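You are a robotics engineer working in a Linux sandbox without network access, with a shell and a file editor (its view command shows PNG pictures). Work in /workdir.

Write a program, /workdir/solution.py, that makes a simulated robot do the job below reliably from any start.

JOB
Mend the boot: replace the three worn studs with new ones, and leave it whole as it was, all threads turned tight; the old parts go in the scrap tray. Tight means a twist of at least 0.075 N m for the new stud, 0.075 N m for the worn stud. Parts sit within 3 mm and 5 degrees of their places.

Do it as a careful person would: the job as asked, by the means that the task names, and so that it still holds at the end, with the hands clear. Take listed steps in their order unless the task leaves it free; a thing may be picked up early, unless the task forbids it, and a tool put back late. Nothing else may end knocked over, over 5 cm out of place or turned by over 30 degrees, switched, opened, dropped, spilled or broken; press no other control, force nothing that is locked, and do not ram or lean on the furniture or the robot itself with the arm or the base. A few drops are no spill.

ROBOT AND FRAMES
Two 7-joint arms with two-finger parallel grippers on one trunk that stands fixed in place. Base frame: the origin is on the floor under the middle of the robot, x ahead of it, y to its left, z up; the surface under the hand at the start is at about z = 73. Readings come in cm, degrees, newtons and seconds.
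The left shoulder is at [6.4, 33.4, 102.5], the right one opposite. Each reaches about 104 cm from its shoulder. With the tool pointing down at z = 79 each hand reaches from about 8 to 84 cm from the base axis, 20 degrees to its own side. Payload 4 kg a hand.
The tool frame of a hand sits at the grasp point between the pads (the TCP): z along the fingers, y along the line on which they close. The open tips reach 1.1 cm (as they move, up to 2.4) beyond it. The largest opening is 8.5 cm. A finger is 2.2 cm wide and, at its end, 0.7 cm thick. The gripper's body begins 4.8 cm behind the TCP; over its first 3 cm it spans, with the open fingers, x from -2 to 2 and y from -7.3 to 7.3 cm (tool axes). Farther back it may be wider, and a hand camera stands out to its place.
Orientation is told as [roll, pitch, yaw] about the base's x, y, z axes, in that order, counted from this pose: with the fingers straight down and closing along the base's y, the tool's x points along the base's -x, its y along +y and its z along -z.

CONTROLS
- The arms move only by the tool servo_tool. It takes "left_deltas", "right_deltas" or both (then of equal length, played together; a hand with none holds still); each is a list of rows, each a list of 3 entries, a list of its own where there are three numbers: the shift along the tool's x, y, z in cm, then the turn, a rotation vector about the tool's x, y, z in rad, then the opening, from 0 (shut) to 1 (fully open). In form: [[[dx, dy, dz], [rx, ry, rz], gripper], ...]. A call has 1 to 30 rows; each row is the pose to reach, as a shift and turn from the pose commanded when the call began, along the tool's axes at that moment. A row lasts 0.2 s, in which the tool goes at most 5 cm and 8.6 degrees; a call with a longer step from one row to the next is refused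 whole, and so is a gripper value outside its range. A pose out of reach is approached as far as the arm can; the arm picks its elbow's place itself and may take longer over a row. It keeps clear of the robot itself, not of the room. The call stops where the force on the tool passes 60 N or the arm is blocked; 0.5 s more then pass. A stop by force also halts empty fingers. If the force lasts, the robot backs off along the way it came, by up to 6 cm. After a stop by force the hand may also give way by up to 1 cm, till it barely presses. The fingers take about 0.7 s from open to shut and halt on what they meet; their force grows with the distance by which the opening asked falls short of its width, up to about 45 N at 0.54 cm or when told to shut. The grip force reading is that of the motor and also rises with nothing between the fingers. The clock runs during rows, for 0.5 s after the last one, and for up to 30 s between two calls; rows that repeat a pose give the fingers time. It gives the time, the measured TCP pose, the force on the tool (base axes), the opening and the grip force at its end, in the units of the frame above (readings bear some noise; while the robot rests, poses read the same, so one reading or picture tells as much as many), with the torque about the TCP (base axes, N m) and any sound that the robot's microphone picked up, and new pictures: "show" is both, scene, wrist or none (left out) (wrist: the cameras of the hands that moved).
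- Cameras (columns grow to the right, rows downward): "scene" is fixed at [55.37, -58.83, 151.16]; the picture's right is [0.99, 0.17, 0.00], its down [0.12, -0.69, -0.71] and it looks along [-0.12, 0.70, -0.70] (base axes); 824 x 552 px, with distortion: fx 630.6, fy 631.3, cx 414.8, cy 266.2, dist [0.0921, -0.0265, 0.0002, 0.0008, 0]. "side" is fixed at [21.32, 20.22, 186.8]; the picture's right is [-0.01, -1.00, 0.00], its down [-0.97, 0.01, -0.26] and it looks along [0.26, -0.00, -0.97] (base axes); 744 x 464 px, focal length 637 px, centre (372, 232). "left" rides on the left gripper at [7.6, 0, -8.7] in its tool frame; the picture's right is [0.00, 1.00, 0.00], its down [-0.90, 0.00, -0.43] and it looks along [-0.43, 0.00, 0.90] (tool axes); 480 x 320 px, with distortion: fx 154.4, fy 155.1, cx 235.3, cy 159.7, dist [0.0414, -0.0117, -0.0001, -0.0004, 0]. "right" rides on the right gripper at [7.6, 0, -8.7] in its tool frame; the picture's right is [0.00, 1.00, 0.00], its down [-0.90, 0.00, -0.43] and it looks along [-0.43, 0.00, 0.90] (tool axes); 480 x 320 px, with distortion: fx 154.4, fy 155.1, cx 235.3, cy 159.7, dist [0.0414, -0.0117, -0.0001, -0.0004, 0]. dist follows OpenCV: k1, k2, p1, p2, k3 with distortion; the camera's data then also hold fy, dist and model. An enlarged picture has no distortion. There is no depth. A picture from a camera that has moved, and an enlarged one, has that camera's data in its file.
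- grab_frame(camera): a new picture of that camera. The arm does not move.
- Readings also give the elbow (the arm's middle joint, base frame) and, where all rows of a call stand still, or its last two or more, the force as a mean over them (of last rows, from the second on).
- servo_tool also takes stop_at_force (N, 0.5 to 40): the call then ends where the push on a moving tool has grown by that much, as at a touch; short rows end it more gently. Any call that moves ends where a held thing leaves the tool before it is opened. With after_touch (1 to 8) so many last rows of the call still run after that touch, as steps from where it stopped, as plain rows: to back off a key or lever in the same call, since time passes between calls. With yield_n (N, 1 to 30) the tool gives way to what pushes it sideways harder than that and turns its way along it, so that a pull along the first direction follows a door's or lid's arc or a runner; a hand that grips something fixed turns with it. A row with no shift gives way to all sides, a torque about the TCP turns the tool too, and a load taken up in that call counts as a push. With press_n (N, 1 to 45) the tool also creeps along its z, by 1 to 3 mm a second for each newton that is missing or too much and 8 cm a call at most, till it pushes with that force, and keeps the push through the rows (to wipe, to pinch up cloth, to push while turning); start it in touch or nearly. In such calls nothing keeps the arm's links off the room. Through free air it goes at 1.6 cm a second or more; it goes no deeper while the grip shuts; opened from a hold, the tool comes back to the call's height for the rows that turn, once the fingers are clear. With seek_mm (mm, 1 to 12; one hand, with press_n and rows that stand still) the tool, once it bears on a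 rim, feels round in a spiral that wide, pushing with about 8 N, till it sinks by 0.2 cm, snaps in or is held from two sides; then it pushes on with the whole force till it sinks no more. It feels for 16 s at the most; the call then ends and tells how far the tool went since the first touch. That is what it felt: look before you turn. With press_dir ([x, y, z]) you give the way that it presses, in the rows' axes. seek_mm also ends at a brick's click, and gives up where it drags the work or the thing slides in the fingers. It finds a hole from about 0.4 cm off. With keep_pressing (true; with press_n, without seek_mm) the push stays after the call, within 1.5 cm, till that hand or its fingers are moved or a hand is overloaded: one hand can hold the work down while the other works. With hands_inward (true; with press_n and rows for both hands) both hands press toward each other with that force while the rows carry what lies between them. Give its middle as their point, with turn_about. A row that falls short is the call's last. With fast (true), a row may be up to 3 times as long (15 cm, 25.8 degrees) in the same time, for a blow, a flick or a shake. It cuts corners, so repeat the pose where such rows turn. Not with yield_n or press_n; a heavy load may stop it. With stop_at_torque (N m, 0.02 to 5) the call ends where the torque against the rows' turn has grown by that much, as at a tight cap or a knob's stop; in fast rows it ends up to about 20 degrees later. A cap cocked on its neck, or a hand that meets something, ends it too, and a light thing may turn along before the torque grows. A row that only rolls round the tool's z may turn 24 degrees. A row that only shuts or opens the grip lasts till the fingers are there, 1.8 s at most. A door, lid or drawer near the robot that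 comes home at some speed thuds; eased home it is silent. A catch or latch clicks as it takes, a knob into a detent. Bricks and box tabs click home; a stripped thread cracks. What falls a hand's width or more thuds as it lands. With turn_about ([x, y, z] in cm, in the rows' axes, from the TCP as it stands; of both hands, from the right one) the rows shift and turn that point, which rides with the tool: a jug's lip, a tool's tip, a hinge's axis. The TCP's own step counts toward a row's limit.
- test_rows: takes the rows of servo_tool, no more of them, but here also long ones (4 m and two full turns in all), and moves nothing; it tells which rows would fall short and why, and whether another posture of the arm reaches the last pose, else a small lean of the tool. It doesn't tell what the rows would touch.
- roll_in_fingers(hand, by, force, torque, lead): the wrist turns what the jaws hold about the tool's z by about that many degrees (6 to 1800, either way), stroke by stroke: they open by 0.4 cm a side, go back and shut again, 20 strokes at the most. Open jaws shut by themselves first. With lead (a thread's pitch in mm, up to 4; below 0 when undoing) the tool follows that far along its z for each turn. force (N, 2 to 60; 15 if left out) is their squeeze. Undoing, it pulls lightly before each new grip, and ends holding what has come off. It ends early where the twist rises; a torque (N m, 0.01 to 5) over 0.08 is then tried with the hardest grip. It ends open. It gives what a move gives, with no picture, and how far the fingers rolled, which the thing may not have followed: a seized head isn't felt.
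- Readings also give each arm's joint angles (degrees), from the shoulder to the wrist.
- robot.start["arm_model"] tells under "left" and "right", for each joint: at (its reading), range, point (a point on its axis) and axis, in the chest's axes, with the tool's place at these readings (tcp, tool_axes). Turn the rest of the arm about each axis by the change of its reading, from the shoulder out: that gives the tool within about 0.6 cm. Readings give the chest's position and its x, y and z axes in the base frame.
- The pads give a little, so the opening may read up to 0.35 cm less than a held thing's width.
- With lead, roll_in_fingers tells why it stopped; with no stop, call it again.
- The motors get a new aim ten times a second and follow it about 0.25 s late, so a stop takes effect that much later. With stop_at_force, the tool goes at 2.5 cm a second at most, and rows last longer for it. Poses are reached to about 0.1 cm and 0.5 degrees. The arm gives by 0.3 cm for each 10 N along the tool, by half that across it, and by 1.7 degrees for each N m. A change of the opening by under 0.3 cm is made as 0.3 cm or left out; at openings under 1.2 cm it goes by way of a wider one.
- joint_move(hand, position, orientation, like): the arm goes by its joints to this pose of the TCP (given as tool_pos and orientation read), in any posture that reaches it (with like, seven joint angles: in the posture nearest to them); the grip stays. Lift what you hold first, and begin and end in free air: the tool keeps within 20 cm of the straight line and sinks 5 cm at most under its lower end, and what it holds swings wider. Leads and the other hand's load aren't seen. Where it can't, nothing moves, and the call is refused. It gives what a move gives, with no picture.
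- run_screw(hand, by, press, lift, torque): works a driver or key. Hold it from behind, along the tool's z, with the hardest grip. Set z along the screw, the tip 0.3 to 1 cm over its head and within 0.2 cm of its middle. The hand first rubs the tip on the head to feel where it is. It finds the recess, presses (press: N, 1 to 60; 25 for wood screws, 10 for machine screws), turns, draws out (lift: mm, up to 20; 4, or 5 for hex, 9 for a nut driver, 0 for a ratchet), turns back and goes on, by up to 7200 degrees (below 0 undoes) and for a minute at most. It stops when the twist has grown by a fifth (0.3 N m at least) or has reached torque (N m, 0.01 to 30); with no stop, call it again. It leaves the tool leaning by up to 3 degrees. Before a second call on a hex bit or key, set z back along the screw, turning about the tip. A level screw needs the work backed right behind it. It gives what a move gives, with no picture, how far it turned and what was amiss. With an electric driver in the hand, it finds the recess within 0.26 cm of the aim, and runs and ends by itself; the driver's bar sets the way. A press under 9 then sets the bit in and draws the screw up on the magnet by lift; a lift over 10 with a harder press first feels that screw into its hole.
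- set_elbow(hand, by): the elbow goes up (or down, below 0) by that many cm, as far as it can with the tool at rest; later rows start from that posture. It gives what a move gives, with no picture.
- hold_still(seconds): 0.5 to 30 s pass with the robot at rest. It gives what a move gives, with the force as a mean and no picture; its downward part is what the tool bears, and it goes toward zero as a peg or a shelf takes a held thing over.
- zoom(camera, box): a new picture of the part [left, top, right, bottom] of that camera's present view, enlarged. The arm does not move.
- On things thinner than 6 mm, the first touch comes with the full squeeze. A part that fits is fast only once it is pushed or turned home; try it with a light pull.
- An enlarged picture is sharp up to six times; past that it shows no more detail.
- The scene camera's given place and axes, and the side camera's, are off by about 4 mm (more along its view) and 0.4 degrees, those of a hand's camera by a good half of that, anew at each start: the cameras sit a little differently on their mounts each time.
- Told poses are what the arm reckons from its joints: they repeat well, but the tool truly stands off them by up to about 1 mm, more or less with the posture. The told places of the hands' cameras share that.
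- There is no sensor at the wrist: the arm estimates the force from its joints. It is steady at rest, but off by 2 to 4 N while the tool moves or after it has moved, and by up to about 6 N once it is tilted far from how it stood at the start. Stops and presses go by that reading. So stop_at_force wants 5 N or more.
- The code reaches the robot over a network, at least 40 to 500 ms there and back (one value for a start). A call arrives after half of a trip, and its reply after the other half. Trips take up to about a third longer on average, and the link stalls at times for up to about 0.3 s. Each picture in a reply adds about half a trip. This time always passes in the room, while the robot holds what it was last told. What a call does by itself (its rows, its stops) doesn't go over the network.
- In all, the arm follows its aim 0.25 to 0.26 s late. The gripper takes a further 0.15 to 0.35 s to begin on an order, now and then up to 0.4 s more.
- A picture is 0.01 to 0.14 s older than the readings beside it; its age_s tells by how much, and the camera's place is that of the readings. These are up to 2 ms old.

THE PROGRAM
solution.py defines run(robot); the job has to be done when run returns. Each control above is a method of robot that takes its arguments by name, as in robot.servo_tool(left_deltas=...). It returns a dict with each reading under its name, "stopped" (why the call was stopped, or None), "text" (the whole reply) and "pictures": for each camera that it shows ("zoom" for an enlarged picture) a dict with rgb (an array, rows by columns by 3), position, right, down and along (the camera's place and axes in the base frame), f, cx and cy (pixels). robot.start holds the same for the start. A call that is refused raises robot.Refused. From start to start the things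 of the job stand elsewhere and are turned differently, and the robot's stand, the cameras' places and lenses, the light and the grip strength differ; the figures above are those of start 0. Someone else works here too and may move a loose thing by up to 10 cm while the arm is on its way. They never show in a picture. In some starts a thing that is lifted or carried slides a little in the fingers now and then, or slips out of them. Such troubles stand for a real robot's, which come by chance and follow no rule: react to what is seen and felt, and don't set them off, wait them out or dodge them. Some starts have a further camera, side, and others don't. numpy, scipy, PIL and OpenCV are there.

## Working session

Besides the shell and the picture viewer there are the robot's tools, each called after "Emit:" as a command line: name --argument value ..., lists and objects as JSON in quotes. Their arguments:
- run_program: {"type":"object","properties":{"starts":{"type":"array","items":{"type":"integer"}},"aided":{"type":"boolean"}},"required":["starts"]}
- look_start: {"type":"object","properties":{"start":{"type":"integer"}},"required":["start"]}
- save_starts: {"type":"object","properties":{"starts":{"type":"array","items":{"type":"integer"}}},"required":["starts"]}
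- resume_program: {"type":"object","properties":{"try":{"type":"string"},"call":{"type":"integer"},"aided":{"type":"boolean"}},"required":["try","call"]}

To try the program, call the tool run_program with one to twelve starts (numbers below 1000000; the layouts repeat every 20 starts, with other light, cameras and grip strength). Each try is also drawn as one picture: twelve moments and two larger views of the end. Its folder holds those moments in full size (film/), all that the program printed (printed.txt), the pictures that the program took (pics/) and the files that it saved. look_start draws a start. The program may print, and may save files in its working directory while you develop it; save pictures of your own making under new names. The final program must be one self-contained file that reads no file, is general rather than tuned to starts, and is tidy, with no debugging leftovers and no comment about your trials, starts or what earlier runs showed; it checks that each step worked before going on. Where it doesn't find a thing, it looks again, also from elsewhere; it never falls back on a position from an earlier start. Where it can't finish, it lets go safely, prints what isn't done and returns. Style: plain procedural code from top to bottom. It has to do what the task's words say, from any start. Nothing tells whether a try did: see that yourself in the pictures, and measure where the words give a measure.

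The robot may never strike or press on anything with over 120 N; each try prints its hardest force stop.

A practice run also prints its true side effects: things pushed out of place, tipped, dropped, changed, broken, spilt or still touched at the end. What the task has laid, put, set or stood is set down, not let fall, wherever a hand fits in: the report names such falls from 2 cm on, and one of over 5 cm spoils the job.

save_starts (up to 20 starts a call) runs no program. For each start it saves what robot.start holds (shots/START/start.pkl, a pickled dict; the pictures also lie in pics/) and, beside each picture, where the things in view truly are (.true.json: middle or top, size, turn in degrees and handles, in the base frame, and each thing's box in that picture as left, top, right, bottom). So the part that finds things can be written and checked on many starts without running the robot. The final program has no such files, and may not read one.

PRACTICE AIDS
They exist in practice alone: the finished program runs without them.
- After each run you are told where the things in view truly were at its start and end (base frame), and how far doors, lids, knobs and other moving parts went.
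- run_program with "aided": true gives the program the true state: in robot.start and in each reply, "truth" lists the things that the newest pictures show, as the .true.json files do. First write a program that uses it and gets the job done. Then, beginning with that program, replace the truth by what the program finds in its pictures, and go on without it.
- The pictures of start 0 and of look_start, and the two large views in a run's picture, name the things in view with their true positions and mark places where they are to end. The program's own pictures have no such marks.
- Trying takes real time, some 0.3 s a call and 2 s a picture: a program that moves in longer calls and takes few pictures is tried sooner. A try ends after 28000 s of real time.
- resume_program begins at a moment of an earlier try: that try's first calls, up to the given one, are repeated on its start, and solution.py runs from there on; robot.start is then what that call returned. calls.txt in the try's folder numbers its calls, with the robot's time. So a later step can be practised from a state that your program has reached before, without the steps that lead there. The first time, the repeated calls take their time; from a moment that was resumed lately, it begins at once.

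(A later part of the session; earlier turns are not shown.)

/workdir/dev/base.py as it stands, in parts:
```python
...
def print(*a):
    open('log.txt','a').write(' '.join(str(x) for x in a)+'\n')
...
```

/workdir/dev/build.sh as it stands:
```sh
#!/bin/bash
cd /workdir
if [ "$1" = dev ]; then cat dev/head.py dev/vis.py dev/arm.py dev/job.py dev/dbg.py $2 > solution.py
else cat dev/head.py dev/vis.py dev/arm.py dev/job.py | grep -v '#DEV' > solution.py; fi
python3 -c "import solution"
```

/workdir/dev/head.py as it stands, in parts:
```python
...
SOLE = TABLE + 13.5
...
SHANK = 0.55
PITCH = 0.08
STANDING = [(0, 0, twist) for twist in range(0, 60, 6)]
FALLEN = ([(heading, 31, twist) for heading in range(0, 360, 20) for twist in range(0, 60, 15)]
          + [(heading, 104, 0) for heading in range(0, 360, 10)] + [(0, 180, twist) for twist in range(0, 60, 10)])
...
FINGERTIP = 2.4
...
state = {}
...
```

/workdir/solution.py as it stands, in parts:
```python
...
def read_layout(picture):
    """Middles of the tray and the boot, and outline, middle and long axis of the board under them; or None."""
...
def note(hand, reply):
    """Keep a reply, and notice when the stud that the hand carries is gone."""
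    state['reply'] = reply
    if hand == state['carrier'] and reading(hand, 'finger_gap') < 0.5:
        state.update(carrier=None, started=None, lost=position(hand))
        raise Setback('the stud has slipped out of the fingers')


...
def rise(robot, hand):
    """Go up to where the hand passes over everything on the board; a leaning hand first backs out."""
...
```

```bash
cd /workdir; dev/build.sh; wc solution.py; sed -n '/^# -.* handling a standing/,$p' solution.py
```

```text
 1061  5956 46573 solution.py
# ---------------------------------------------------------------- handling a standing stud

def take_hold(robot, hand, kind, guess, near_roll):
    """Grip a standing stud by its flats, just above the flange.

    On the sole the last joint ends near `near_roll`; lower down, the hand's camera keeps away from the boot.
    """
    fly(robot, hand, at_height(guess, CRUISE))
    set_gap(robot, hand, 0)
    place, (_, _, flats) = locate(robot, hand, kind, guess)
    if on_sole(place):
        face(robot, hand, flats + 90, 60, near_roll)
    else:
        away = from_boot(place)[0]
        face(robot, hand, away + wrap(flats + 90 - away, 60))
    top = place + (TOP[kind] + FINGERTIP) * UP
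    travel(robot, hand, top + 1.3 * UP)
    touch = feel(robot, hand, top - 1.3 * UP)
    if touch is None:
        raise Setback('the top of the %s was not felt' % NAME[kind])
    place[2] += touch[2] - top[2]
    back_off(robot, hand, PUSH + 0.5, CLEAR_GAP)
    travel(robot, hand, place + GRIP * UP, step=0.4, stop_at_force=8)
    centre_on(robot, hand, place)
    if abs(position(hand)[2] - place[2] - GRIP) > 0.06:
        travel(robot, hand, place + GRIP * UP)
    set_gap(robot, hand, 0)
    if not HEX_WIDTH - 0.1 < reading(hand, 'finger_gap') < HEX_WIDTH + 0.2:
        let_go(robot, hand)
        raise Setback('the fingers missed the flats of the %s' % NAME[kind])


def unscrew(robot, hand):
    """Turn the gripped stud out, stroke by stroke under a light pull; tells whether it came to follow the hand."""
    lead = PITCH * STROKE / 360
    for _ in range(12):
        before = position(hand)
        play(robot, hand, [(STILL, STILL, 0)] + turning_rows(-STROKE, -lead - PUSH, 0))
        if position(hand)[2] > before[2] + lead + PUSH / 3:
            if lift_free(robot, hand):
                return True
            travel(robot, hand, at_height(position(hand), before[2] + lead + PUSH))
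        turn_back = [((0, 0, PUSH), turn, CLEAR_GAP) for _, turn, _ in turning_rows(STROKE, 0, CLEAR_GAP)]
        play(robot, hand, [((0, 0, PUSH), STILL, gap) for gap in (0, 0, CLEAR_GAP)] + turn_back)
    return False


def take_out(robot, hand, kind, guess):
    """Take a stud out of a socket or out of the rack; one that sticks, or slides down in the fingers, is left there."""
    take_hold(robot, hand, kind, guess, STROKE / 2)
    state['spares'] = [place for place in state['spares'] if apart(place, guess) > 2.5]
    state.update(carrier=hand, socket=guess if on_sole(guess) else None)
    came = unscrew(robot, hand) if on_sole(guess) else lift_free(robot, hand)
    if not came or reading(hand, 'finger_gap') < HEX_WIDTH - 0.1:
        feel(robot, hand, position(hand) - 2 * UP)
        let_go(robot, hand, PUSH)
        raise Setback('the %s does not come out with the fingers' % NAME[kind])
    state.update(lost=None, started=None)


def start_thread(robot, hand, guess):
    """Set the held stud on a socket and turn it until a pull shows that the thread has caught; then let go."""
    state['socket'] = guess
    place, _ = locate(robot, hand, 'socket', guess)
    seat = place + (SHANK + GRIP) * UP
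    for attempt in range(4):
        spin(robot, hand, -165 - roll(hand))
        travel(robot, hand, seat + 1.3 * UP)
        centre_on(robot, hand, seat)
        if feel(robot, hand, seat - 1.3 * UP) is None:
            raise Setback('the socket was not felt')
        if attempt:
            play(robot, hand, [(STILL, STILL, 0)] * 3, press_n=8, seek_mm=4)
        play(robot, hand, turning_rows(330, PITCH, 0))
        seated = position(hand)[2]
        state['carrier'] = None
        back_off(robot, hand, 2 * PUSH, 0)
        if position(hand)[2] < seated + 0.12 or not holds(hand):
            let_go(robot, hand, -PUSH * holds(hand))
            state['started'] = place + SHANK * UP
            return
        state['carrier'] = hand
        travel(robot, hand, at_height(position(hand), seat[2] + 1.3))
    state['lost'] = position(hand)
    raise Setback('the thread does not catch')


def screw_home(robot, hand):
    """Run the gripped stud down by long strokes, and tighten it by short ones that feel the twist rise."""
    for _ in range(4):
        resists = play(robot, hand, turning_rows(STROKE, PITCH * STROKE / 360, 0), stop_at_torque=0.3)
        resists = resists or reading(hand, 'finger_gap') > HEX_WIDTH + 0.12
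        set_gap(robot, hand, CLEAR_GAP)
        face(robot, hand, facing(hand), 60, -STROKE / 2)
        if resists:
            break
        set_gap(robot, hand, 0)
    for _ in range(5):
        note(hand, robot.roll_in_fingers(hand=hand, by=900, force=25, torque=0.2, lead=10 * PITCH))
        if 'twist' in (state['reply']['stopped'] or '') and state['reply'].get('fingers rolled', 0) < 20:
            set_gap(robot, hand, CLEAR_GAP)
            return
    raise Setback('the new stud does not get tight')


def lay_in_tray(robot, hand):
    """Set the held stud down on the clearest part of the tray's floor."""
    spot, _ = look_in_tray(robot, hand)
    rest = at_height(spot, TRAY_FLOOR + SHANK + GRIP)
    travel(robot, hand, at_height(spot, CRUISE))
    sink(robot, hand, rest + 3 * UP)
    touch = feel(robot, hand, rest - 1.5 * UP)
    if touch is None or touch[2] > rest[2] + 1.5:
        raise Setback('the floor of the tray was not felt')
    let_go(robot, hand, PUSH)
    rise(robot, hand)


# ---------------------------------------------------------------- handling a fallen stud

def pinch(robot, hand, middle, side, lean, clearance):
    """Grip what lies at `middle`, with the fingertips just off the surface; tells whether a stud came along.

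    The hand's camera stands at the bearing `side`, and the hand leans that way.
    """
    pointing = -direction(side, lean)
    target = middle - FINGERTIP * pointing
    fly(robot, hand, at_height(target - 6 * pointing, CRUISE))
    face(robot, hand, side)
    set_gap(robot, hand, CLEAR_GAP + 0.4)
    sink(robot, hand, target - 6 * pointing, pointing)
    feel(robot, hand, target + 2 * pointing, pointing)
    back_off(robot, hand, PUSH + clearance, 0)
    if 1.25 < reading(hand, 'finger_gap') < 1.9 and lift_free(robot, hand) and reading(hand, 'finger_gap') > 1.25:
        state['carrier'] = hand
        return True
    let_go(robot, hand)
    return False


def awkwardness(hand, middle, side, lean):
    """How ill a grip suits the room about it and the reach of the arm, which has to keep over the board."""
    wrist = middle + (FINGERTIP + WRIST) * direction(side, lean)
    overhang = off_box(wrist, state['middle'], (24 if lean else np.inf, 36))
    overreach = 2 - reach_left(hand, middle + FINGERTIP * UP, -direction(side, lean))
    return crowding(middle, side, lean) + max(overhang, 0) + max(overreach, 0)


def choose_grip(hand, middle, pose, to_tip, failed):
    """The (place, side, lean) of a grip across a fallen stud's axis, from a side that has room and has not `failed`.

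    A stud that is to be tipped up afterwards is taken from the side of its head, with the hand leaning.
    """
    heading, tilt, _ = pose
    grips = []
    for side, lean, shift in itertools.product(heading + np.arange(0, 360, 15), (0, 12, 25, 35), (0, -0.5, 0.5)):
        place = middle + shift * direction(side)
        cost = awkwardness(hand, place, side, lean) + abs(shift) / 4
        cost += sum(abs(wrap(side - other, 180)) < 25 for other in failed)
        cost += np.sin(np.radians(side - heading)) ** 2 / 2 if tilt % 180 else 0
        cost += abs(lean - 25) / 100 + abs(wrap(side - heading)) / 180 if to_tip else lean / 200
        grips.append((cost, place, side, lean))
    cost, *grip = min(grips, key=lambda grip: grip[0])
    if cost > 3:
        raise Setback('the hand has no room at the stud that has fallen')
    return grip


def pick_up(robot, hand, kind, place, pose):
    """Pick up a stud that lies astray; after a miss, measure it afresh and come from another side."""
    failed = []
    for _ in range(3):
        if failed:
            place, pose = locate(robot, hand, kind, place, STANDING + FALLEN)
        to_tip = kind == 'new' and pose[1] > 90 and apart(place, clearing()) < 5
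        middle, side, lean = choose_grip(hand, place + 0.3 * direction(*pose[:2]), pose, to_tip, failed)
        if pinch(robot, hand, middle, side, lean, 0.1):
            return
        failed.append(side)
    raise Setback('the %s cannot be picked up' % NAME[kind])


def put_aside(robot, hand):
    """Set the held stud down in the clearing; the hand of that side tips it back, to make it lean on its shank."""
    inward = bearing(state['along'])
    pointing = -direction(inward, -45 if hand == best_hand(clearing()) else 0)
    target = clearing() - FINGERTIP * pointing
    fly(robot, hand, at_height(target, CRUISE))
    face(robot, hand, inward)
    sink(robot, hand, target + 4 * UP, pointing)
    if feel(robot, hand, target - UP, pointing) is None:
        raise Setback('the board was not felt')
    let_go(robot, hand, PUSH)
    state['lost'] = clearing()
    rise(robot, hand)


# ---------------------------------------------------------------- the job

def take_stock(robot):
    survey(robot)
    state['rack'] = find_spares(robot, WORN_STUDS)
    state['spares'] = list(state['rack'])


def scrapped(robot):
    return look_in_tray(robot, best_hand(state['tray']))[1]


def scrap_worn(robot, remaining):
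    """Bring one worn stud into the tray, from the boot or from where it has fallen."""
    if not state['carrier'] and state['lost'] is not None:
        if scrapped(robot) > WORN_STUDS - remaining:
            return
        place, pose = find_lost(robot, 'worn')
        if on_sole(place) and not pose[1]:
            take_out(robot, best_hand(place, state['tray']), 'worn', place)
        else:
            pick_up(robot, best_hand(place, state['tray']), 'worn', place, pose)
    elif not state['carrier']:
        worn = find_on_boot(robot, 'worn', remaining)
        if not worn:
            state['lost'] = state['boot']
            raise Setback('no worn stud is to be seen on the boot')
        place = min(worn, key=lambda place: apart(place, state['tray']))
        take_out(robot, best_hand(place, state['tray']), 'worn', place)
    lay_in_tray(robot, state['carrier'])


def check_tray(robot):
    """See that all worn studs lie in the tray, and fetch one that does not."""
    state['lost'] = state['tray']
    scrap_worn(robot, 1)
    if scrapped(robot) < WORN_STUDS:
        raise Setback('a worn stud is missing from the tray')


def plan_fit(robot, remaining, sources):
    """Choose one of the (hand, stud) `sources`, and its (hand, socket) legs to the socket farthest from the rack.

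    Where no hand reaches both the stud and that socket, the stud changes hands in another socket.
    """
    def worth(plan):
        (first, stud), legs = plan
        stops = [stud] + [socket for _, socket in legs]
        return min(ease(hand, stops[i], stops[i + 1]) for i, (hand, _) in enumerate(legs)), ease(first, stud)

    sockets = find_on_boot(robot, 'socket', remaining)
    if not sockets:
        raise Setback('no empty socket is to be seen')
    goal, *others = sorted(sockets, key=lambda socket: -apart(socket, clearing()))
    plans = [(source, [(source[0], goal)]) for source in sources]
    if max(map(worth, plans))[0] < 1.5:
        plans += [(source, [(source[0], via), (taker, goal)])
                  for source in sources for via in others for taker in SIDE if taker != source[0]]
    source, state['legs'] = max(plans, key=worth)
    return source


def regain_new(robot, remaining):
    """Get hold of the lost new stud by its head; one that has fallen is first made to lean on its shank."""
    for _ in range(6):
        if state['carrier']:
            put_aside(robot, state['carrier'])
        place, (heading, tilt, twist) = find_lost(robot, 'new')
        hand = best_hand(place)
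        if not tilt and (on_sole(place) or any(apart(place, hole) < 1 for hole in state['rack'])):
            take_out(robot, hand, 'new', place)
        elif tilt < 45 and apart(place, clearing()) < 5:
            if not pinch(robot, hand, place, heading + 180, -tilt, 0.25 if tilt else 0.9):
                continue
        else:
            pick_up(robot, best_hand(place, clearing()), 'new', place, (heading, tilt, twist))
            continue
        state['lost'] = place
        plan_fit(robot, remaining, [(hand, place)])
        state['lost'] = None
        return
    raise Setback('the new stud that has fallen cannot be stood up')


def fit_new(robot, remaining):
    """Bring one new stud from the rack into a socket, and turn it tight."""
    while state['legs'] or state['started'] is None:
        if state['lost'] is not None:
            regain_new(robot, remaining)
        elif state['started'] is not None:
            take_out(robot, state['legs'][0][0], 'new', state['started'])
        elif not state['carrier']:
            spares = find_spares(robot, remaining)
            if not spares:
                state['lost'] = clearing()
                raise Setback('no spare stud is to be seen')
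            hand, spare = plan_fit(robot, remaining, list(itertools.product(SIDE, spares)))
            take_out(robot, hand, 'new', spare)
        start_thread(robot, *state['legs'][0])
        state['legs'].pop(0)
    hand = best_hand(state['started'])
    take_hold(robot, hand, 'new', state['started'], -STROKE / 2)
    screw_home(robot, hand)


def check_boot(robot):
    if find_on_boot(robot, 'worn', 0):
        raise Setback('a worn stud is still on the boot')
    if find_on_boot(robot, 'socket', 0):
        raise Setback('a socket is still empty')


def clear_hands(robot):
    """Set down what a hand still holds, and take the hands away from the board."""
    if state['carrier']:
        put_aside(robot, state['carrier'])
    for hand in list(state['out']):
        park(robot, hand)


def persist(robot, step, *arguments):
    """Do a step; after a setback look over the board afresh and go on from there. Tells whether it worked."""
    state.update(socket=None, started=None, lost=None, legs=[])
    for attempt in range(TRIES):
        try:
            if attempt:
                survey(robot)
            step(robot, *arguments)
            return True
        except (Setback, robot.Refused) as setback:
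            print('Setback: %s.' % setback)
    return False


def note_start(robot):
    state.update(
        reply=robot.start,              # the newest readings
        arms=robot.start['arm_model'],
        out=set(SIDE),                  # the hands that are not parked
        carrier=None,                   # the hand that holds a loose stud
        rack=[],                        # the holes of the rack
        spares=[],                      # those of them that still hold their stud
        socket=None,                    # the socket that is being worked on
        started=None,                   # where a new stud has caught its thread, but is not tight yet
        lost=None,                      # where a stud that is astray was last known to be
        legs=[])                        # the (hand, socket) moves that the new stud has yet to make
    for hand in SIDE:
        camera = dict(robot.start['pictures'][hand])
        camera['position'] = camera['position'] - position(hand)
        camera.update({name: camera[name] @ tool_axes(hand) for name in ('position', 'right', 'down', 'along')})
        state['camera', hand], state['gap', hand] = camera, FULL_GAP


def run(robot):
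    note_start(robot)
    countdown = range(WORN_STUDS, 0, -1)
    steps = [('taking a worn stud to the tray', scrap_worn, remaining) for remaining in countdown]
    steps += [('getting all worn studs into the tray', check_tray)]
    steps += [('fitting a new stud and turning it tight', fit_new, remaining) for remaining in countdown]
    steps += [('making the boot whole', check_boot)]
    undone = []
    if not persist(robot, take_stock):
        steps, undone = [], ['the whole job']
    for name, step, *arguments in steps:
        if not persist(robot, step, *arguments):
            undone.append(name)
            persist(robot, clear_hands)
    if not persist(robot, clear_hands):
        undone.append('clearing the hands')
    print('Not done: %s.' % '; '.join(undone) if undone else 'The boot is mended.')
```

```bash
cd /workdir; python3 - <<'E'
def sub(path, pairs):
    s=open(path).read()
    for a,b in pairs:
        assert s.count(a)==1,(path,a,s.count(a))
        s=s.replace(a,b)
    open(path,'w').write(s)
sub('dev/job.py',[
("""    for _ in range(5):
        note(hand, robot.roll_in_fingers""","""    for again in range(6):
        note(hand, robot.roll_in_fingers"""),
("""        if 'twist' in (state['reply']['stopped'] or '') and state['reply'].get('fingers rolled', 0) < 20:
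""","""        stopped, rolled = state['reply']['stopped'] or '', state['reply'].get('fingers rolled', 0)
        if again and 'twist' in stopped and rolled < 20:
"""),
("""    \"\"\"Run the gripped stud down by long strokes, and tighten it by short ones that feel the twist rise.\"\"\"
""","""    \"\"\"Run the gripped stud down by long strokes, then tighten it by short ones that feel the twist rise.

    It counts as tight once a further try meets the full twist and turns it no more.
    \"\"\"
"""),
("force=25, torque=0.2,","force=25, torque=TWIST,"),
("""def take_stock(robot):
""","""def take_stock(robot):
    \"\"\"Find the things of the job.\"\"\"
"""),
("""def scrapped(robot):
""","""def scrapped(robot):
    \"\"\"How many studs lie in the tray.\"\"\"
"""),
("""def check_boot(robot):
""","""def check_boot(robot):
    \"\"\"See that the boot has no worn stud and no empty socket left.\"\"\"
"""),
("""def note_start(robot):
""","""def note_start(robot):
    \"\"\"Set up what the program knows; each hand's camera is kept in the axes of its tool.\"\"\"
"""),
])
sub('dev/head.py',[("PITCH = 0.08\n","PITCH = 0.08\nTWIST = 0.2  # N m; well over the 0.075 that is asked, as the reading is rough\n")])
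E
dev/build.sh; sed -n 1,58p solution.py; awk 'length>120' solution.py; python3 - <<'E'
import ast,re
s=open('/workdir/solution.py').read(); t=ast.parse(s)
names=[n.name for n in t.body if isinstance(n,(ast.FunctionDef,ast.ClassDef))]+[x.id for n in t.body if isinstance(n,ast.Assign) for x in n.targets]
print('unused',[n for n in names if len(re.findall(r'\b'+n+r'\b',s))<2])
import builtins,symtable
def und(tab,top):
    for c in tab.get_children():
        for y in c.get_symbols():
            if y.is_global() and y.get_name() not in top and not hasattr(builtins,y.get_name()): print('undefined',c.get_name(),y.get_name())
        und(c,top)
T=symtable.symtable(s,'s','exec'); und(T,{y.get_name() for y in T.get_symbols() if y.is_assigned() or y.is_imported() or y.is_namespace()})
print(sorted(set(re.findall(r"state\['(\w+)'",s))))
E
```

```text
"""Replace the three worn studs of a football boot with the spare ones. Lengths in cm, angles in degrees."""
import itertools

import cv2
import numpy as np
from scipy.spatial.transform import Rotation

# Rough heights, from the table and the sizes of the things on it; the exact ones are felt.
TABLE = 73.0
BOARD = TABLE + 1.1
TRAY_FLOOR = TABLE + 1.5
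RACK = TABLE + 3.0
SOLE = TABLE + 13.5

# The studs. A stud's place is the middle of the top of its flange; its pose is (heading, tilt, twist).
WORN_STUDS = 3
NAME = {'worn': 'worn stud', 'new': 'new stud', 'socket': 'socket'}
TOP = {'worn': 1.05, 'new': 1.6}
HEX_WIDTH = 1.4
STUD_AREA = 2.45
SHANK = 0.55
PITCH = 0.08
TWIST = 0.2  # N m; well over the 0.075 that is asked, as the reading is rough
STANDING = [(0, 0, twist) for twist in range(0, 60, 6)]
FALLEN = ([(heading, 31, twist) for heading in range(0, 360, 20) for twist in range(0, 60, 15)]
          + [(heading, 104, 0) for heading in range(0, 360, 10)] + [(0, 180, twist) for twist in range(0, 60, 10)])
GOOD_FIT = 0.45

# The hands. Heights are those of the TCP.
SIDE = {'left': 1, 'right': -1}
FULL_GAP = 8.5
CLEAR_GAP = 2.6
FINGERTIP = 2.4
GRIP = FINGERTIP + 0.12
CRUISE = SOLE + 6.7
PUSH = 0.3
STROKE = 300
EASY_POSTURE = [0, 25, 0, 80, 0, 80, 0]
WRIST = 31.0
# The hand with its fingers a little open, as balls: towards its camera, across, above the fingertips, radius.
HAND = np.array([(x, y, 0.4, 0.45) for x in (-0.65, 0.65) for y in (-1.8, -1, 1, 1.8)]
                + [(0, -2.4, 4, 1.4), (0, 2.4, 4, 1.4), (0, -4.5, 7.5, 2), (0, 4.5, 7.5, 2),
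                   (0, 0, 13, 4.2), (7.9, 0, 11.5, 2.2), (-4.7, 0, 11.5, 2.3)])

AHEAD = np.array([55.0, 0.0, SOLE])
UP = np.array([0.0, 0.0, 1.0])
STILL = (0.0, 0.0, 0.0)

TRIES = 6

# What the program knows at present; note_start() names its parts.
state = {}


class Setback(Exception):
    """A step did not work out."""


unused ['run']
['along', 'arms', 'board', 'boot', 'camera', 'carrier', 'gap', 'legs', 'lost', 'middle', 'out', 'rack', 'reply', 'socket', 'spares', 'started', 'tray']
```

```bash
cd /workdir; python3 - <<'E'
def sub(path, pairs):
    s=open(path).read()
    for a,b in pairs:
        assert s.count(a)==1,(path,a,s.count(a))
        s=s.replace(a,b)
    open(path,'w').write(s)
sub('dev/job.py',[("torque=TWIST","torque=TIGHT")])
sub('dev/head.py',[
("TOP = {'worn': 1.05, 'new': 1.6}\n","TOP = {'worn': 1.05, 'new': 1.6}    # from the place up to the top of the head\nSHANK = 0.55                        # from the place down to the end of the thread\n"),
("STUD_AREA = 2.45\nSHANK = 0.55\n","STUD_AREA = 2.45                    # as seen from above\n"),
("TWIST = 0.2  # N m; well over the 0.075 that is asked, as the reading is rough\n","TIGHT = 0.2                         # N m; well over the 0.075 that is asked, as the reading is rough\n"),
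("FINGERTIP = 2.4\n","FINGERTIP = 2.4                     # how far the shut fingers reach beyond the TCP\n"),
("GRIP = FINGERTIP + 0.12\n","GRIP = FINGERTIP + 0.12             # above the place of a stud that is held\n"),
("CRUISE = SOLE + 6.7\n","CRUISE = SOLE + 6.7                 # a held stud passes over everything on the board\n"),
("PUSH = 0.3\n","PUSH = 0.3                          # the arm gives this much under about 10 N\n"),
("WRIST = 31.0\n","WRIST = 31.0                        # from the TCP back to the wrist joint\n"),
("""AHEAD = np.array([55.0, 0.0, SOLE])
UP = np.array([0.0, 0.0, 1.0])
STILL = (0.0, 0.0, 0.0)

TRIES = 6
""","""AHEAD = np.array([55.0, 0.0, SOLE])  # where to look first
UP = np.array([0.0, 0.0, 1.0])
STILL = (0.0, 0.0, 0.0)
TRIES = 6
"""),
("# What the program knows at present; note_start() names its parts.","# What the program knows at present; note_start() and read_layout() name its parts."),
])
E
dev/build.sh; grep -c 'DEV\|log(\|tell(\|open(' solution.py; md5sum solution.py; cp solution.py dev/final_a.py
```

```text
4
6d5d093491e0bca1bc2c4e0beeea4ff3  solution.py
```

Emit:
run_program --starts '[35,36,37,39,40,41,42,43,44,45,46,47]'

```text
start 35: the program ran to its end; ended at 1112 s after 350 calls; force stops 0; side effects: none; picture: runs/020_start35/film.png
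truly, at the start (base frame, cm): new stud middle [55.3, -20.9, 76.5], turned -90.0 degrees; new stud middle [58.9, 9.5, 87.1], turned -90.0 degrees; new stud middle [53.8, -3.7, 87.1], turned -90.0 degrees; new stud middle [55.3, -26.4, 76.5], turned -90.0 degrees; new stud middle [55.3, -31.9, 76.5], turned -90.0 degrees; new stud middle [59.0, -8.9, 87.1], turned -90.0 degrees; worn stud middle [54.7, 9.5, 86.8], turned -90.0 degrees; worn stud middle [59.6, -3.1, 86.8], turned -90.0 degrees; worn stud middle [54.2, -9.7, 86.8], turned -90.0 degrees; scrap top [56.3, 25.1, 74.5], turned -90.0 degrees; football boot middle [56.8, -0.9, 80.3], turned -90.0 degrees; scrap tray middle [56.3, 25.1, 75.5], turned -90.0 degrees; boot studs job board middle [56.3, -0.9, 74.4], turned -90.0 degrees
truly, at the end (base frame, cm): new stud middle [54.2, -9.7, 87.1], turned -179.0 degrees; new stud middle [58.9, 9.5, 87.1], turned -90.0 degrees; new stud middle [53.8, -3.7, 87.1], turned -90.0 degrees; new stud middle [59.6, -3.1, 87.1], turned 177.0 degrees; new stud middle [54.7, 9.5, 87.1], turned 179.0 degrees; new stud middle [59.0, -8.9, 87.1], turned -90.0 degrees; worn stud middle [56.1, 22.8, 75.3], turned 150.0 degrees; worn stud middle [55.6, 26.8, 75.3], turned -150.0 degrees; worn stud middle [58.0, 24.9, 75.3], turned -150.0 degrees; scrap top [56.3, 25.1, 74.5], turned -90.0 degrees; scrap tray middle [56.3, 25.1, 75.5], turned -90.0 degrees
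The boot is mended.

start 36: the program ran to its end; ended at 990 s after 358 calls; force stops 0; side effects: none; picture: runs/020_start36/film.png
truly, at the start (base frame, cm): new stud middle [55.3, -20.9, 76.5], turned -90.0 degrees; new stud middle [58.9, 9.5, 87.1], turned -90.0 degrees; new stud middle [53.8, -3.7, 87.1], turned -90.0 degrees; new stud middle [55.3, -26.4, 76.5], turned -90.0 degrees; new stud middle [55.3, -31.9, 76.5], turned -90.0 degrees; new stud middle [59.0, -8.9, 87.1], turned -90.0 degrees; worn stud middle [54.7, 9.5, 86.8], turned -90.0 degrees; worn stud middle [59.6, -3.1, 86.8], turned -90.0 degrees; worn stud middle [54.2, -9.7, 86.8], turned -90.0 degrees; scrap top [56.3, 25.1, 74.5], turned -90.0 degrees; football boot middle [56.8, -0.9, 80.3], turned -90.0 degrees; scrap tray middle [56.3, 25.1, 75.5], turned -90.0 degrees; boot studs job board middle [56.3, -0.9, 74.4], turned -90.0 degrees
truly, at the end (base frame, cm): new stud middle [54.1, -9.6, 87.1], turned -177.0 degrees; new stud middle [58.8, 9.6, 87.1], turned -90.0 degrees; new stud middle [53.7, -3.6, 87.1], turned -90.0 degrees; new stud middle [59.5, -3.0, 87.1], turned 178.0 degrees; new stud middle [54.6, 9.6, 87.1], turned -179.0 degrees; new stud middle [58.9, -8.8, 87.1], turned -90.0 degrees; worn stud middle [55.7, 23.3, 75.3], turned 150.0 degrees; worn stud middle [56.7, 27.4, 75.3], turned -148.0 degrees; worn stud middle [57.7, 21.5, 75.3], turned -149.0 degrees; scrap top [55.8, 25.6, 74.5], turned -91.0 degrees; scrap tray middle [55.8, 25.6, 75.5], turned -91.0 degrees
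The boot is mended.

start 37: the program ran to its end; ended at 995 s after 365 calls; force stops 0; side effects: none; picture: runs/020_start37/film.png
truly, at the start (base frame, cm): new stud middle [55.3, -15.9, 76.5], turned -90.0 degrees; new stud middle [58.9, 14.5, 87.1], turned -90.0 degrees; new stud middle [53.8, 1.3, 87.1], turned -90.0 degrees; new stud middle [55.3, -21.4, 76.5], turned -90.0 degrees; new stud middle [55.3, -26.9, 76.5], turned -90.0 degrees; new stud middle [59.0, -3.9, 87.1], turned -90.0 degrees; worn stud middle [54.7, 14.5, 86.8], turned -90.0 degrees; worn stud middle [59.6, 1.9, 86.8], turned -90.0 degrees; worn stud middle [54.2, -4.7, 86.8], turned -90.0 degrees; scrap top [56.3, 30.1, 74.5], turned -90.0 degrees; football boot middle [56.8, 4.1, 80.3], turned -90.0 degrees; scrap tray middle [56.3, 30.1, 75.5], turned -90.0 degrees; boot studs job board middle [56.3, 4.1, 74.4], turned -90.0 degrees
truly, at the end (base frame, cm): new stud middle [54.3, -4.7, 87.1], turned -175.0 degrees; new stud middle [59.0, 14.5, 87.1], turned -90.0 degrees; new stud middle [53.9, 1.3, 87.1], turned -90.0 degrees; new stud middle [59.7, 1.9, 87.1], turned 176.0 degrees; new stud middle [54.8, 14.5, 87.1], turned 172.0 degrees; new stud middle [59.1, -3.9, 87.1], turned -90.0 degrees; worn stud middle [56.3, 28.1, 75.3], turned -149.0 degrees; worn stud middle [55.5, 32.1, 75.3], turned -152.0 degrees; worn stud middle [58.1, 30.7, 75.3], turned -149.0 degrees; scrap top [56.3, 30.2, 74.5], turned -90.0 degrees; scrap tray middle [56.3, 30.2, 75.5], turned -90.0 degrees
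The boot is mended.

start 39: the program ran to its end; ended at 1112 s after 357 calls; force stops 0; side effects: none; picture: runs/020_start39/film.png
truly, at the start (base frame, cm): new stud middle [50.3, -25.9, 76.5], turned -90.0 degrees; new stud middle [53.9, 4.5, 87.1], turned -90.0 degrees; new stud middle [48.8, -8.7, 87.1], turned -90.0 degrees; new stud middle [50.3, -31.4, 76.5], turned -90.0 degrees; new stud middle [50.3, -36.9, 76.5], turned -90.0 degrees; new stud middle [54.0, -13.9, 87.1], turned -90.0 degrees; worn stud middle [49.7, 4.5, 86.8], turned -90.0 degrees; worn stud middle [54.6, -8.1, 86.8], turned -90.0 degrees; worn stud middle [49.2, -14.7, 86.8], turned -90.0 degrees; scrap top [51.3, 20.1, 74.5], turned -90.0 degrees; football boot middle [51.8, -5.9, 80.3], turned -90.0 degrees; scrap tray middle [51.3, 20.1, 75.5], turned -90.0 degrees; boot studs job board middle [51.3, -5.9, 74.4], turned -90.0 degrees
truly, at the end (base frame, cm): new stud middle [49.2, -14.7, 87.1], turned 177.0 degrees; new stud middle [53.9, 4.5, 87.1], turned -90.0 degrees; new stud middle [48.8, -8.7, 87.1], turned -90.0 degrees; new stud middle [49.7, 4.5, 87.1], turned -170.0 degrees; new stud middle [54.6, -8.1, 87.1], turned 179.0 degrees; new stud middle [54.0, -13.9, 87.1], turned -90.0 degrees; worn stud middle [51.6, 17.9, 75.3], turned 151.0 degrees; worn stud middle [50.6, 21.2, 75.3], turned -148.0 degrees; worn stud middle [53.5, 23.0, 75.3], turned -148.0 degrees; scrap top [51.4, 20.1, 74.5], turned -90.0 degrees; scrap tray middle [51.4, 20.1, 75.5], turned -90.0 degrees
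The boot is mended.

start 40: the program ran to its end; ended at 932 s after 357 calls; force stops 0; side effects: none; picture: runs/020_start40/film.png
truly, at the start (base frame, cm): new stud middle [50.3, -10.9, 76.5], turned -90.0 degrees; new stud middle [53.9, 19.5, 87.1], turned -90.0 degrees; new stud middle [48.8, 6.3, 87.1], turned -90.0 degrees; new stud middle [50.3, -16.4, 76.5], turned -90.0 degrees; new stud middle [50.3, -21.9, 76.5], turned -90.0 degrees; new stud middle [54.0, 1.1, 87.1], turned -90.0 degrees; worn stud middle [49.7, 19.5, 86.8], turned -90.0 degrees; worn stud middle [54.6, 6.9, 86.8], turned -90.0 degrees; worn stud middle [49.2, 0.3, 86.8], turned -90.0 degrees; scrap top [51.3, 35.1, 74.5], turned -90.0 degrees; football boot middle [51.8, 9.1, 80.3], turned -90.0 degrees; scrap tray middle [51.3, 35.1, 75.5], turned -90.0 degrees; boot studs job board middle [51.3, 9.1, 74.4], turned -90.0 degrees
truly, at the end (base frame, cm): new stud middle [49.6, 19.7, 87.1], turned 155.0 degrees; new stud middle [53.8, 19.7, 87.1], turned -90.0 degrees; new stud middle [48.7, 6.5, 87.1], turned -90.0 degrees; new stud middle [49.1, 0.5, 87.1], turned -167.0 degrees; new stud middle [54.5, 7.1, 87.1], turned -177.0 degrees; new stud middle [53.9, 1.3, 87.1], turned -90.0 degrees; worn stud middle [51.3, 33.1, 75.3], turned 91.0 degrees; worn stud middle [50.1, 36.7, 75.3], turned -162.0 degrees; worn stud middle [53.2, 35.5, 75.3], turned -149.0 degrees; scrap top [51.2, 35.2, 74.5], turned -90.0 degrees; scrap tray middle [51.2, 35.2, 75.5], turned -90.0 degrees
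The boot is mended.

start 41: the program ran to its end; ended at 976 s after 383 calls; force stops 0; side effects: none; picture: runs/020_start41/film.png
truly, at the start (base frame, cm): new stud middle [40.3, -20.9, 76.5], turned -90.0 degrees; new stud middle [43.9, 9.5, 87.1], turned -90.0 degrees; new stud middle [38.8, -3.7, 87.1], turned -90.0 degrees; new stud middle [40.3, -26.4, 76.5], turned -90.0 degrees; new stud middle [40.3, -31.9, 76.5], turned -90.0 degrees; new stud middle [44.0, -8.9, 87.1], turned -90.0 degrees; worn stud middle [39.7, 9.5, 86.8], turned -90.0 degrees; worn stud middle [44.6, -3.1, 86.8], turned -90.0 degrees; worn stud middle [39.2, -9.7, 86.8], turned -90.0 degrees; scrap top [41.3, 25.1, 74.5], turned -90.0 degrees; football boot middle [41.8, -0.9, 80.3], turned -90.0 degrees; scrap tray middle [41.3, 25.1, 75.5], turned -90.0 degrees; boot studs job board middle [41.3, -0.9, 74.4], turned -90.0 degrees; boot stud leaflet middle [74.6, 25.0, 86.3], turned -74.0 degrees
truly, at the end (base frame, cm): new stud middle [39.1, -9.6, 87.1], turned 178.0 degrees; new stud middle [44.1, 9.5, 87.1], turned -91.0 degrees; new stud middle [38.8, -3.6, 87.1], turned -91.0 degrees; new stud middle [44.6, -3.1, 87.1], turned -173.0 degrees; new stud middle [39.9, 9.6, 87.1], turned -160.0 degrees; new stud middle [43.9, -8.9, 87.1], turned -91.0 degrees; worn stud middle [41.7, 23.4, 75.3], turned 153.0 degrees; worn stud middle [40.8, 26.9, 75.3], turned -147.0 degrees; worn stud middle [39.9, 21.1, 75.3], turned -147.0 degrees; scrap top [41.4, 25.0, 74.5], turned -90.0 degrees; scrap tray middle [41.4, 25.0, 75.5], turned -90.0 degrees
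The boot is mended.

start 42: the program ran to its end; ended at 993 s after 369 calls; force stops 0; side effects: none; picture: runs/020_start42/film.png
truly, at the start (base frame, cm): new stud middle [40.3, -15.9, 76.5], turned -90.0 degrees; new stud middle [43.9, 14.5, 87.1], turned -90.0 degrees; new stud middle [38.8, 1.3, 87.1], turned -90.0 degrees; new stud middle [40.3, -21.4, 76.5], turned -90.0 degrees; new stud middle [40.3, -26.9, 76.5], turned -90.0 degrees; new stud middle [44.0, -3.9, 87.1], turned -90.0 degrees; worn stud middle [39.7, 14.5, 86.8], turned -90.0 degrees; worn stud middle [44.6, 1.9, 86.8], turned -90.0 degrees; worn stud middle [39.2, -4.7, 86.8], turned -90.0 degrees; scrap top [41.3, 30.1, 74.5], turned -90.0 degrees; football boot middle [41.8, 4.1, 80.3], turned -90.0 degrees; scrap tray middle [41.3, 30.1, 75.5], turned -90.0 degrees; boot studs job board middle [41.3, 4.1, 74.4], turned -90.0 degrees; boot stud leaflet middle [75.8, 26.4, 86.3], turned -98.0 degrees
truly, at the end (base frame, cm): new stud middle [39.1, -4.7, 87.1], turned -173.0 degrees; new stud middle [44.0, 14.4, 87.1], turned -91.0 degrees; new stud middle [38.7, 1.3, 87.1], turned -91.0 degrees; new stud middle [44.5, 1.8, 87.1], turned -167.0 degrees; new stud middle [39.8, 14.5, 87.1], turned -158.0 degrees; new stud middle [43.9, -4.0, 87.1], turned -91.0 degrees; worn stud middle [41.4, 27.7, 75.3], turned 152.0 degrees; worn stud middle [42.4, 31.3, 75.3], turned -157.0 degrees; worn stud middle [39.7, 32.8, 75.3], turned -148.0 degrees; scrap top [41.3, 30.1, 74.5], turned -90.0 degrees; scrap tray middle [41.3, 30.1, 75.5], turned -90.0 degrees
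The boot is mended.

start 43: the program ran to its end; ended at 1003 s after 374 calls; force stops 0; side effects: none; picture: runs/020_start43/film.png
truly, at the start (base frame, cm): new stud middle [50.3, -15.9, 76.5], turned -90.0 degrees; new stud middle [53.9, 14.5, 87.1], turned -90.0 degrees; new stud middle [48.8, 1.3, 87.1], turned -90.0 degrees; new stud middle [50.3, -21.4, 76.5], turned -90.0 degrees; new stud middle [50.3, -26.9, 76.5], turned -90.0 degrees; new stud middle [54.0, -3.9, 87.1], turned -90.0 degrees; worn stud middle [49.7, 14.5, 86.8], turned -90.0 degrees; worn stud middle [54.6, 1.9, 86.8], turned -90.0 degrees; worn stud middle [49.2, -4.7, 86.8], turned -90.0 degrees; scrap top [51.3, 30.1, 74.5], turned -90.0 degrees; football boot middle [51.8, 4.1, 80.3], turned -90.0 degrees; boot studs job board middle [51.3, 4.1, 74.4], turned -90.0 degrees; scrap tray middle [51.3, 30.1, 75.5], turned -90.0 degrees
truly, at the end (base frame, cm): new stud middle [49.1, -4.7, 87.1], turned -171.0 degrees; new stud middle [53.8, 14.5, 87.1], turned -90.0 degrees; new stud middle [48.7, 1.3, 87.1], turned -90.0 degrees; new stud middle [54.5, 1.9, 87.1], turned -176.0 degrees; new stud middle [49.6, 14.5, 87.1], turned -175.0 degrees; new stud middle [53.9, -3.9, 87.1], turned -90.0 degrees; worn stud middle [51.2, 28.3, 75.3], turned -148.0 degrees; worn stud middle [52.7, 32.5, 75.3], turned -146.0 degrees; worn stud middle [49.5, 31.2, 75.3], turned -148.0 degrees; scrap top [51.3, 30.1, 74.5], turned -90.0 degrees; scrap tray middle [51.3, 30.1, 75.5], turned -90.0 degrees
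The boot is mended.

start 44: the program ran to its end; ended at 1018 s after 369 calls; force stops 0; side effects: none; picture: runs/020_start44/film.png
truly, at the start (base frame, cm): new stud middle [55.3, -10.9, 76.5], turned -90.0 degrees; new stud middle [58.9, 19.5, 87.1], turned -90.0 degrees; new stud middle [53.8, 6.3, 87.1], turned -90.0 degrees; new stud middle [55.3, -16.4, 76.5], turned -90.0 degrees; new stud middle [55.3, -21.9, 76.5], turned -90.0 degrees; new stud middle [59.0, 1.1, 87.1], turned -90.0 degrees; worn stud middle [54.7, 19.5, 86.8], turned -90.0 degrees; worn stud middle [59.6, 6.9, 86.8], turned -90.0 degrees; worn stud middle [54.2, 0.3, 86.8], turned -90.0 degrees; scrap top [56.3, 35.1, 74.5], turned -90.0 degrees; football boot middle [56.8, 9.1, 80.3], turned -90.0 degrees; scrap tray middle [56.3, 35.1, 75.5], turned -90.0 degrees; boot studs job board middle [56.3, 9.1, 74.4], turned -90.0 degrees
truly, at the end (base frame, cm): new stud middle [54.9, 19.4, 87.1], turned 149.0 degrees; new stud middle [59.1, 19.4, 87.1], turned -91.0 degrees; new stud middle [53.9, 6.2, 87.1], turned -91.0 degrees; new stud middle [54.3, 0.2, 87.1], turned -175.0 degrees; new stud middle [59.7, 6.8, 87.1], turned 171.0 degrees; new stud middle [59.1, 1.0, 87.1], turned -91.0 degrees; worn stud middle [56.2, 32.7, 75.3], turned 92.0 degrees; worn stud middle [55.6, 36.8, 75.3], turned -149.0 degrees; worn stud middle [57.9, 35.0, 75.3], turned -148.0 degrees; scrap top [56.2, 35.0, 74.5], turned -90.0 degrees; scrap tray middle [56.2, 35.0, 75.5], turned -90.0 degrees
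The boot is mended.

start 45: the program ran to its end; ended at 999 s after 349 calls; force stops 0; side effects: none; picture: runs/020_start45/film.png
truly, at the start (base frame, cm): new stud middle [55.3, -20.9, 76.5], turned -90.0 degrees; new stud middle [58.9, 9.5, 87.1], turned -90.0 degrees; new stud middle [53.8, -3.7, 87.1], turned -90.0 degrees; new stud middle [55.3, -26.4, 76.5], turned -90.0 degrees; new stud middle [55.3, -31.9, 76.5], turned -90.0 degrees; new stud middle [59.0, -8.9, 87.1], turned -90.0 degrees; worn stud middle [54.7, 9.5, 86.8], turned -90.0 degrees; worn stud middle [59.6, -3.1, 86.8], turned -90.0 degrees; worn stud middle [54.2, -9.7, 86.8], turned -90.0 degrees; scrap top [56.3, 25.1, 74.5], turned -90.0 degrees; football boot middle [56.8, -0.9, 80.3], turned -90.0 degrees; boot studs job board middle [56.3, -0.9, 74.4], turned -90.0 degrees
truly, at the end (base frame, cm): new stud middle [54.0, -9.7, 87.1], turned -178.0 degrees; new stud middle [58.7, 9.5, 87.1], turned -90.0 degrees; new stud middle [53.6, -3.7, 87.1], turned -90.0 degrees; new stud middle [59.4, -3.1, 87.1], turned 179.0 degrees; new stud middle [54.5, 9.5, 87.1], turned -178.0 degrees; new stud middle [58.8, -8.9, 87.1], turned -90.0 degrees; worn stud middle [56.3, 23.2, 75.3], turned 151.0 degrees; worn stud middle [57.5, 27.0, 75.3], turned -140.0 degrees; worn stud middle [54.5, 25.8, 75.3], turned -149.0 degrees; scrap top [56.4, 25.1, 74.5], turned -90.0 degrees; scrap tray middle [56.4, 25.1, 75.5], turned -90.0 degrees
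The boot is mended.

start 46: the program ran to its end; ended at 983 s after 374 calls; force stops 0; side effects: none; picture: runs/020_start46/film.png
truly, at the start (base frame, cm): new stud middle [40.3, -25.9, 76.5], turned -90.0 degrees; new stud middle [43.9, 4.5, 87.1], turned -90.0 degrees; new stud middle [38.8, -8.7, 87.1], turned -90.0 degrees; new stud middle [40.3, -31.4, 76.5], turned -90.0 degrees; new stud middle [40.3, -36.9, 76.5], turned -90.0 degrees; new stud middle [44.0, -13.9, 87.1], turned -90.0 degrees; worn stud middle [39.7, 4.5, 86.8], turned -90.0 degrees; worn stud middle [44.6, -8.1, 86.8], turned -90.0 degrees; worn stud middle [39.2, -14.7, 86.8], turned -90.0 degrees; scrap top [41.3, 20.1, 74.5], turned -90.0 degrees; football boot middle [41.8, -5.9, 80.3], turned -90.0 degrees; scrap tray middle [41.3, 20.1, 75.5], turned -90.0 degrees; boot studs job board middle [41.3, -5.9, 74.4], turned -90.0 degrees
truly, at the end (base frame, cm): new stud middle [38.8, -14.8, 87.1], turned 153.0 degrees; new stud middle [43.8, 4.3, 87.1], turned -91.0 degrees; new stud middle [38.5, -8.8, 87.1], turned -91.0 degrees; new stud middle [39.6, 4.4, 87.1], turned -154.0 degrees; new stud middle [44.3, -8.3, 87.1], turned 177.0 degrees; new stud middle [43.6, -14.1, 87.1], turned -91.0 degrees; worn stud middle [41.2, 18.1, 75.3], turned 152.0 degrees; worn stud middle [41.8, 21.9, 75.3], turned -150.0 degrees; worn stud middle [39.3, 20.4, 75.3], turned -148.0 degrees; scrap top [41.3, 20.1, 74.5], turned -90.0 degrees; scrap tray middle [41.3, 20.1, 75.5], turned -90.0 degrees; football boot middle [41.6, -6.0, 80.3], turned -91.0 degrees
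The boot is mended.

start 47: the program ran to its end; ended at 1039 s after 361 calls; force stops 0; side effects: none; picture: runs/020_start47/film.png
truly, at the start (base frame, cm): new stud middle [55.3, -5.9, 76.5], turned -90.0 degrees; new stud middle [58.9, 24.5, 87.1], turned -90.0 degrees; new stud middle [53.8, 11.3, 87.1], turned -90.0 degrees; new stud middle [55.3, -11.4, 76.5], turned -90.0 degrees; new stud middle [55.3, -16.9, 76.5], turned -90.0 degrees; new stud middle [59.0, 6.1, 87.1], turned -90.0 degrees; worn stud middle [54.7, 24.5, 86.8], turned -90.0 degrees; worn stud middle [59.6, 11.9, 86.8], turned -90.0 degrees; worn stud middle [54.2, 5.3, 86.8], turned -90.0 degrees; scrap top [56.3, 40.1, 74.5], turned -90.0 degrees; football boot middle [56.8, 14.1, 80.3], turned -90.0 degrees; scrap tray middle [56.3, 40.1, 75.5], turned -90.0 degrees; boot studs job board middle [56.3, 14.1, 74.4], turned -90.0 degrees
truly, at the end (base frame, cm): new stud middle [54.3, 24.5, 87.1], turned 156.0 degrees; new stud middle [58.5, 24.5, 87.1], turned -90.0 degrees; new stud middle [53.5, 11.3, 87.1], turned -90.0 degrees; new stud middle [59.3, 11.9, 87.1], turned 134.0 degrees; new stud middle [53.9, 5.3, 87.1], turned -177.0 degrees; new stud middle [58.7, 6.1, 87.1], turned -90.0 degrees; worn stud middle [56.1, 38.3, 75.3], turned -150.0 degrees; worn stud middle [56.9, 42.3, 75.3], turned -144.0 degrees; worn stud middle [54.2, 41.0, 75.3], turned -149.0 degrees; scrap top [56.3, 40.1, 74.5], turned -90.0 degrees; scrap tray middle [56.3, 40.1, 75.5], turned -90.0 degrees
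The boot is mended.
```

```bash
cd /workdir; md5sum solution.py dev/final_a.py; grep -n 'DEV\|[^.]log(\|tell(\|open(' solution.py; cat runs/020_*/printed.txt | sort | uniq -c
```

```text
6d5d093491e0bca1bc2c4e0beeea4ff3  solution.py
6d5d093491e0bca1bc2c4e0beeea4ff3  dev/final_a.py
     12 The boot is mended.
```

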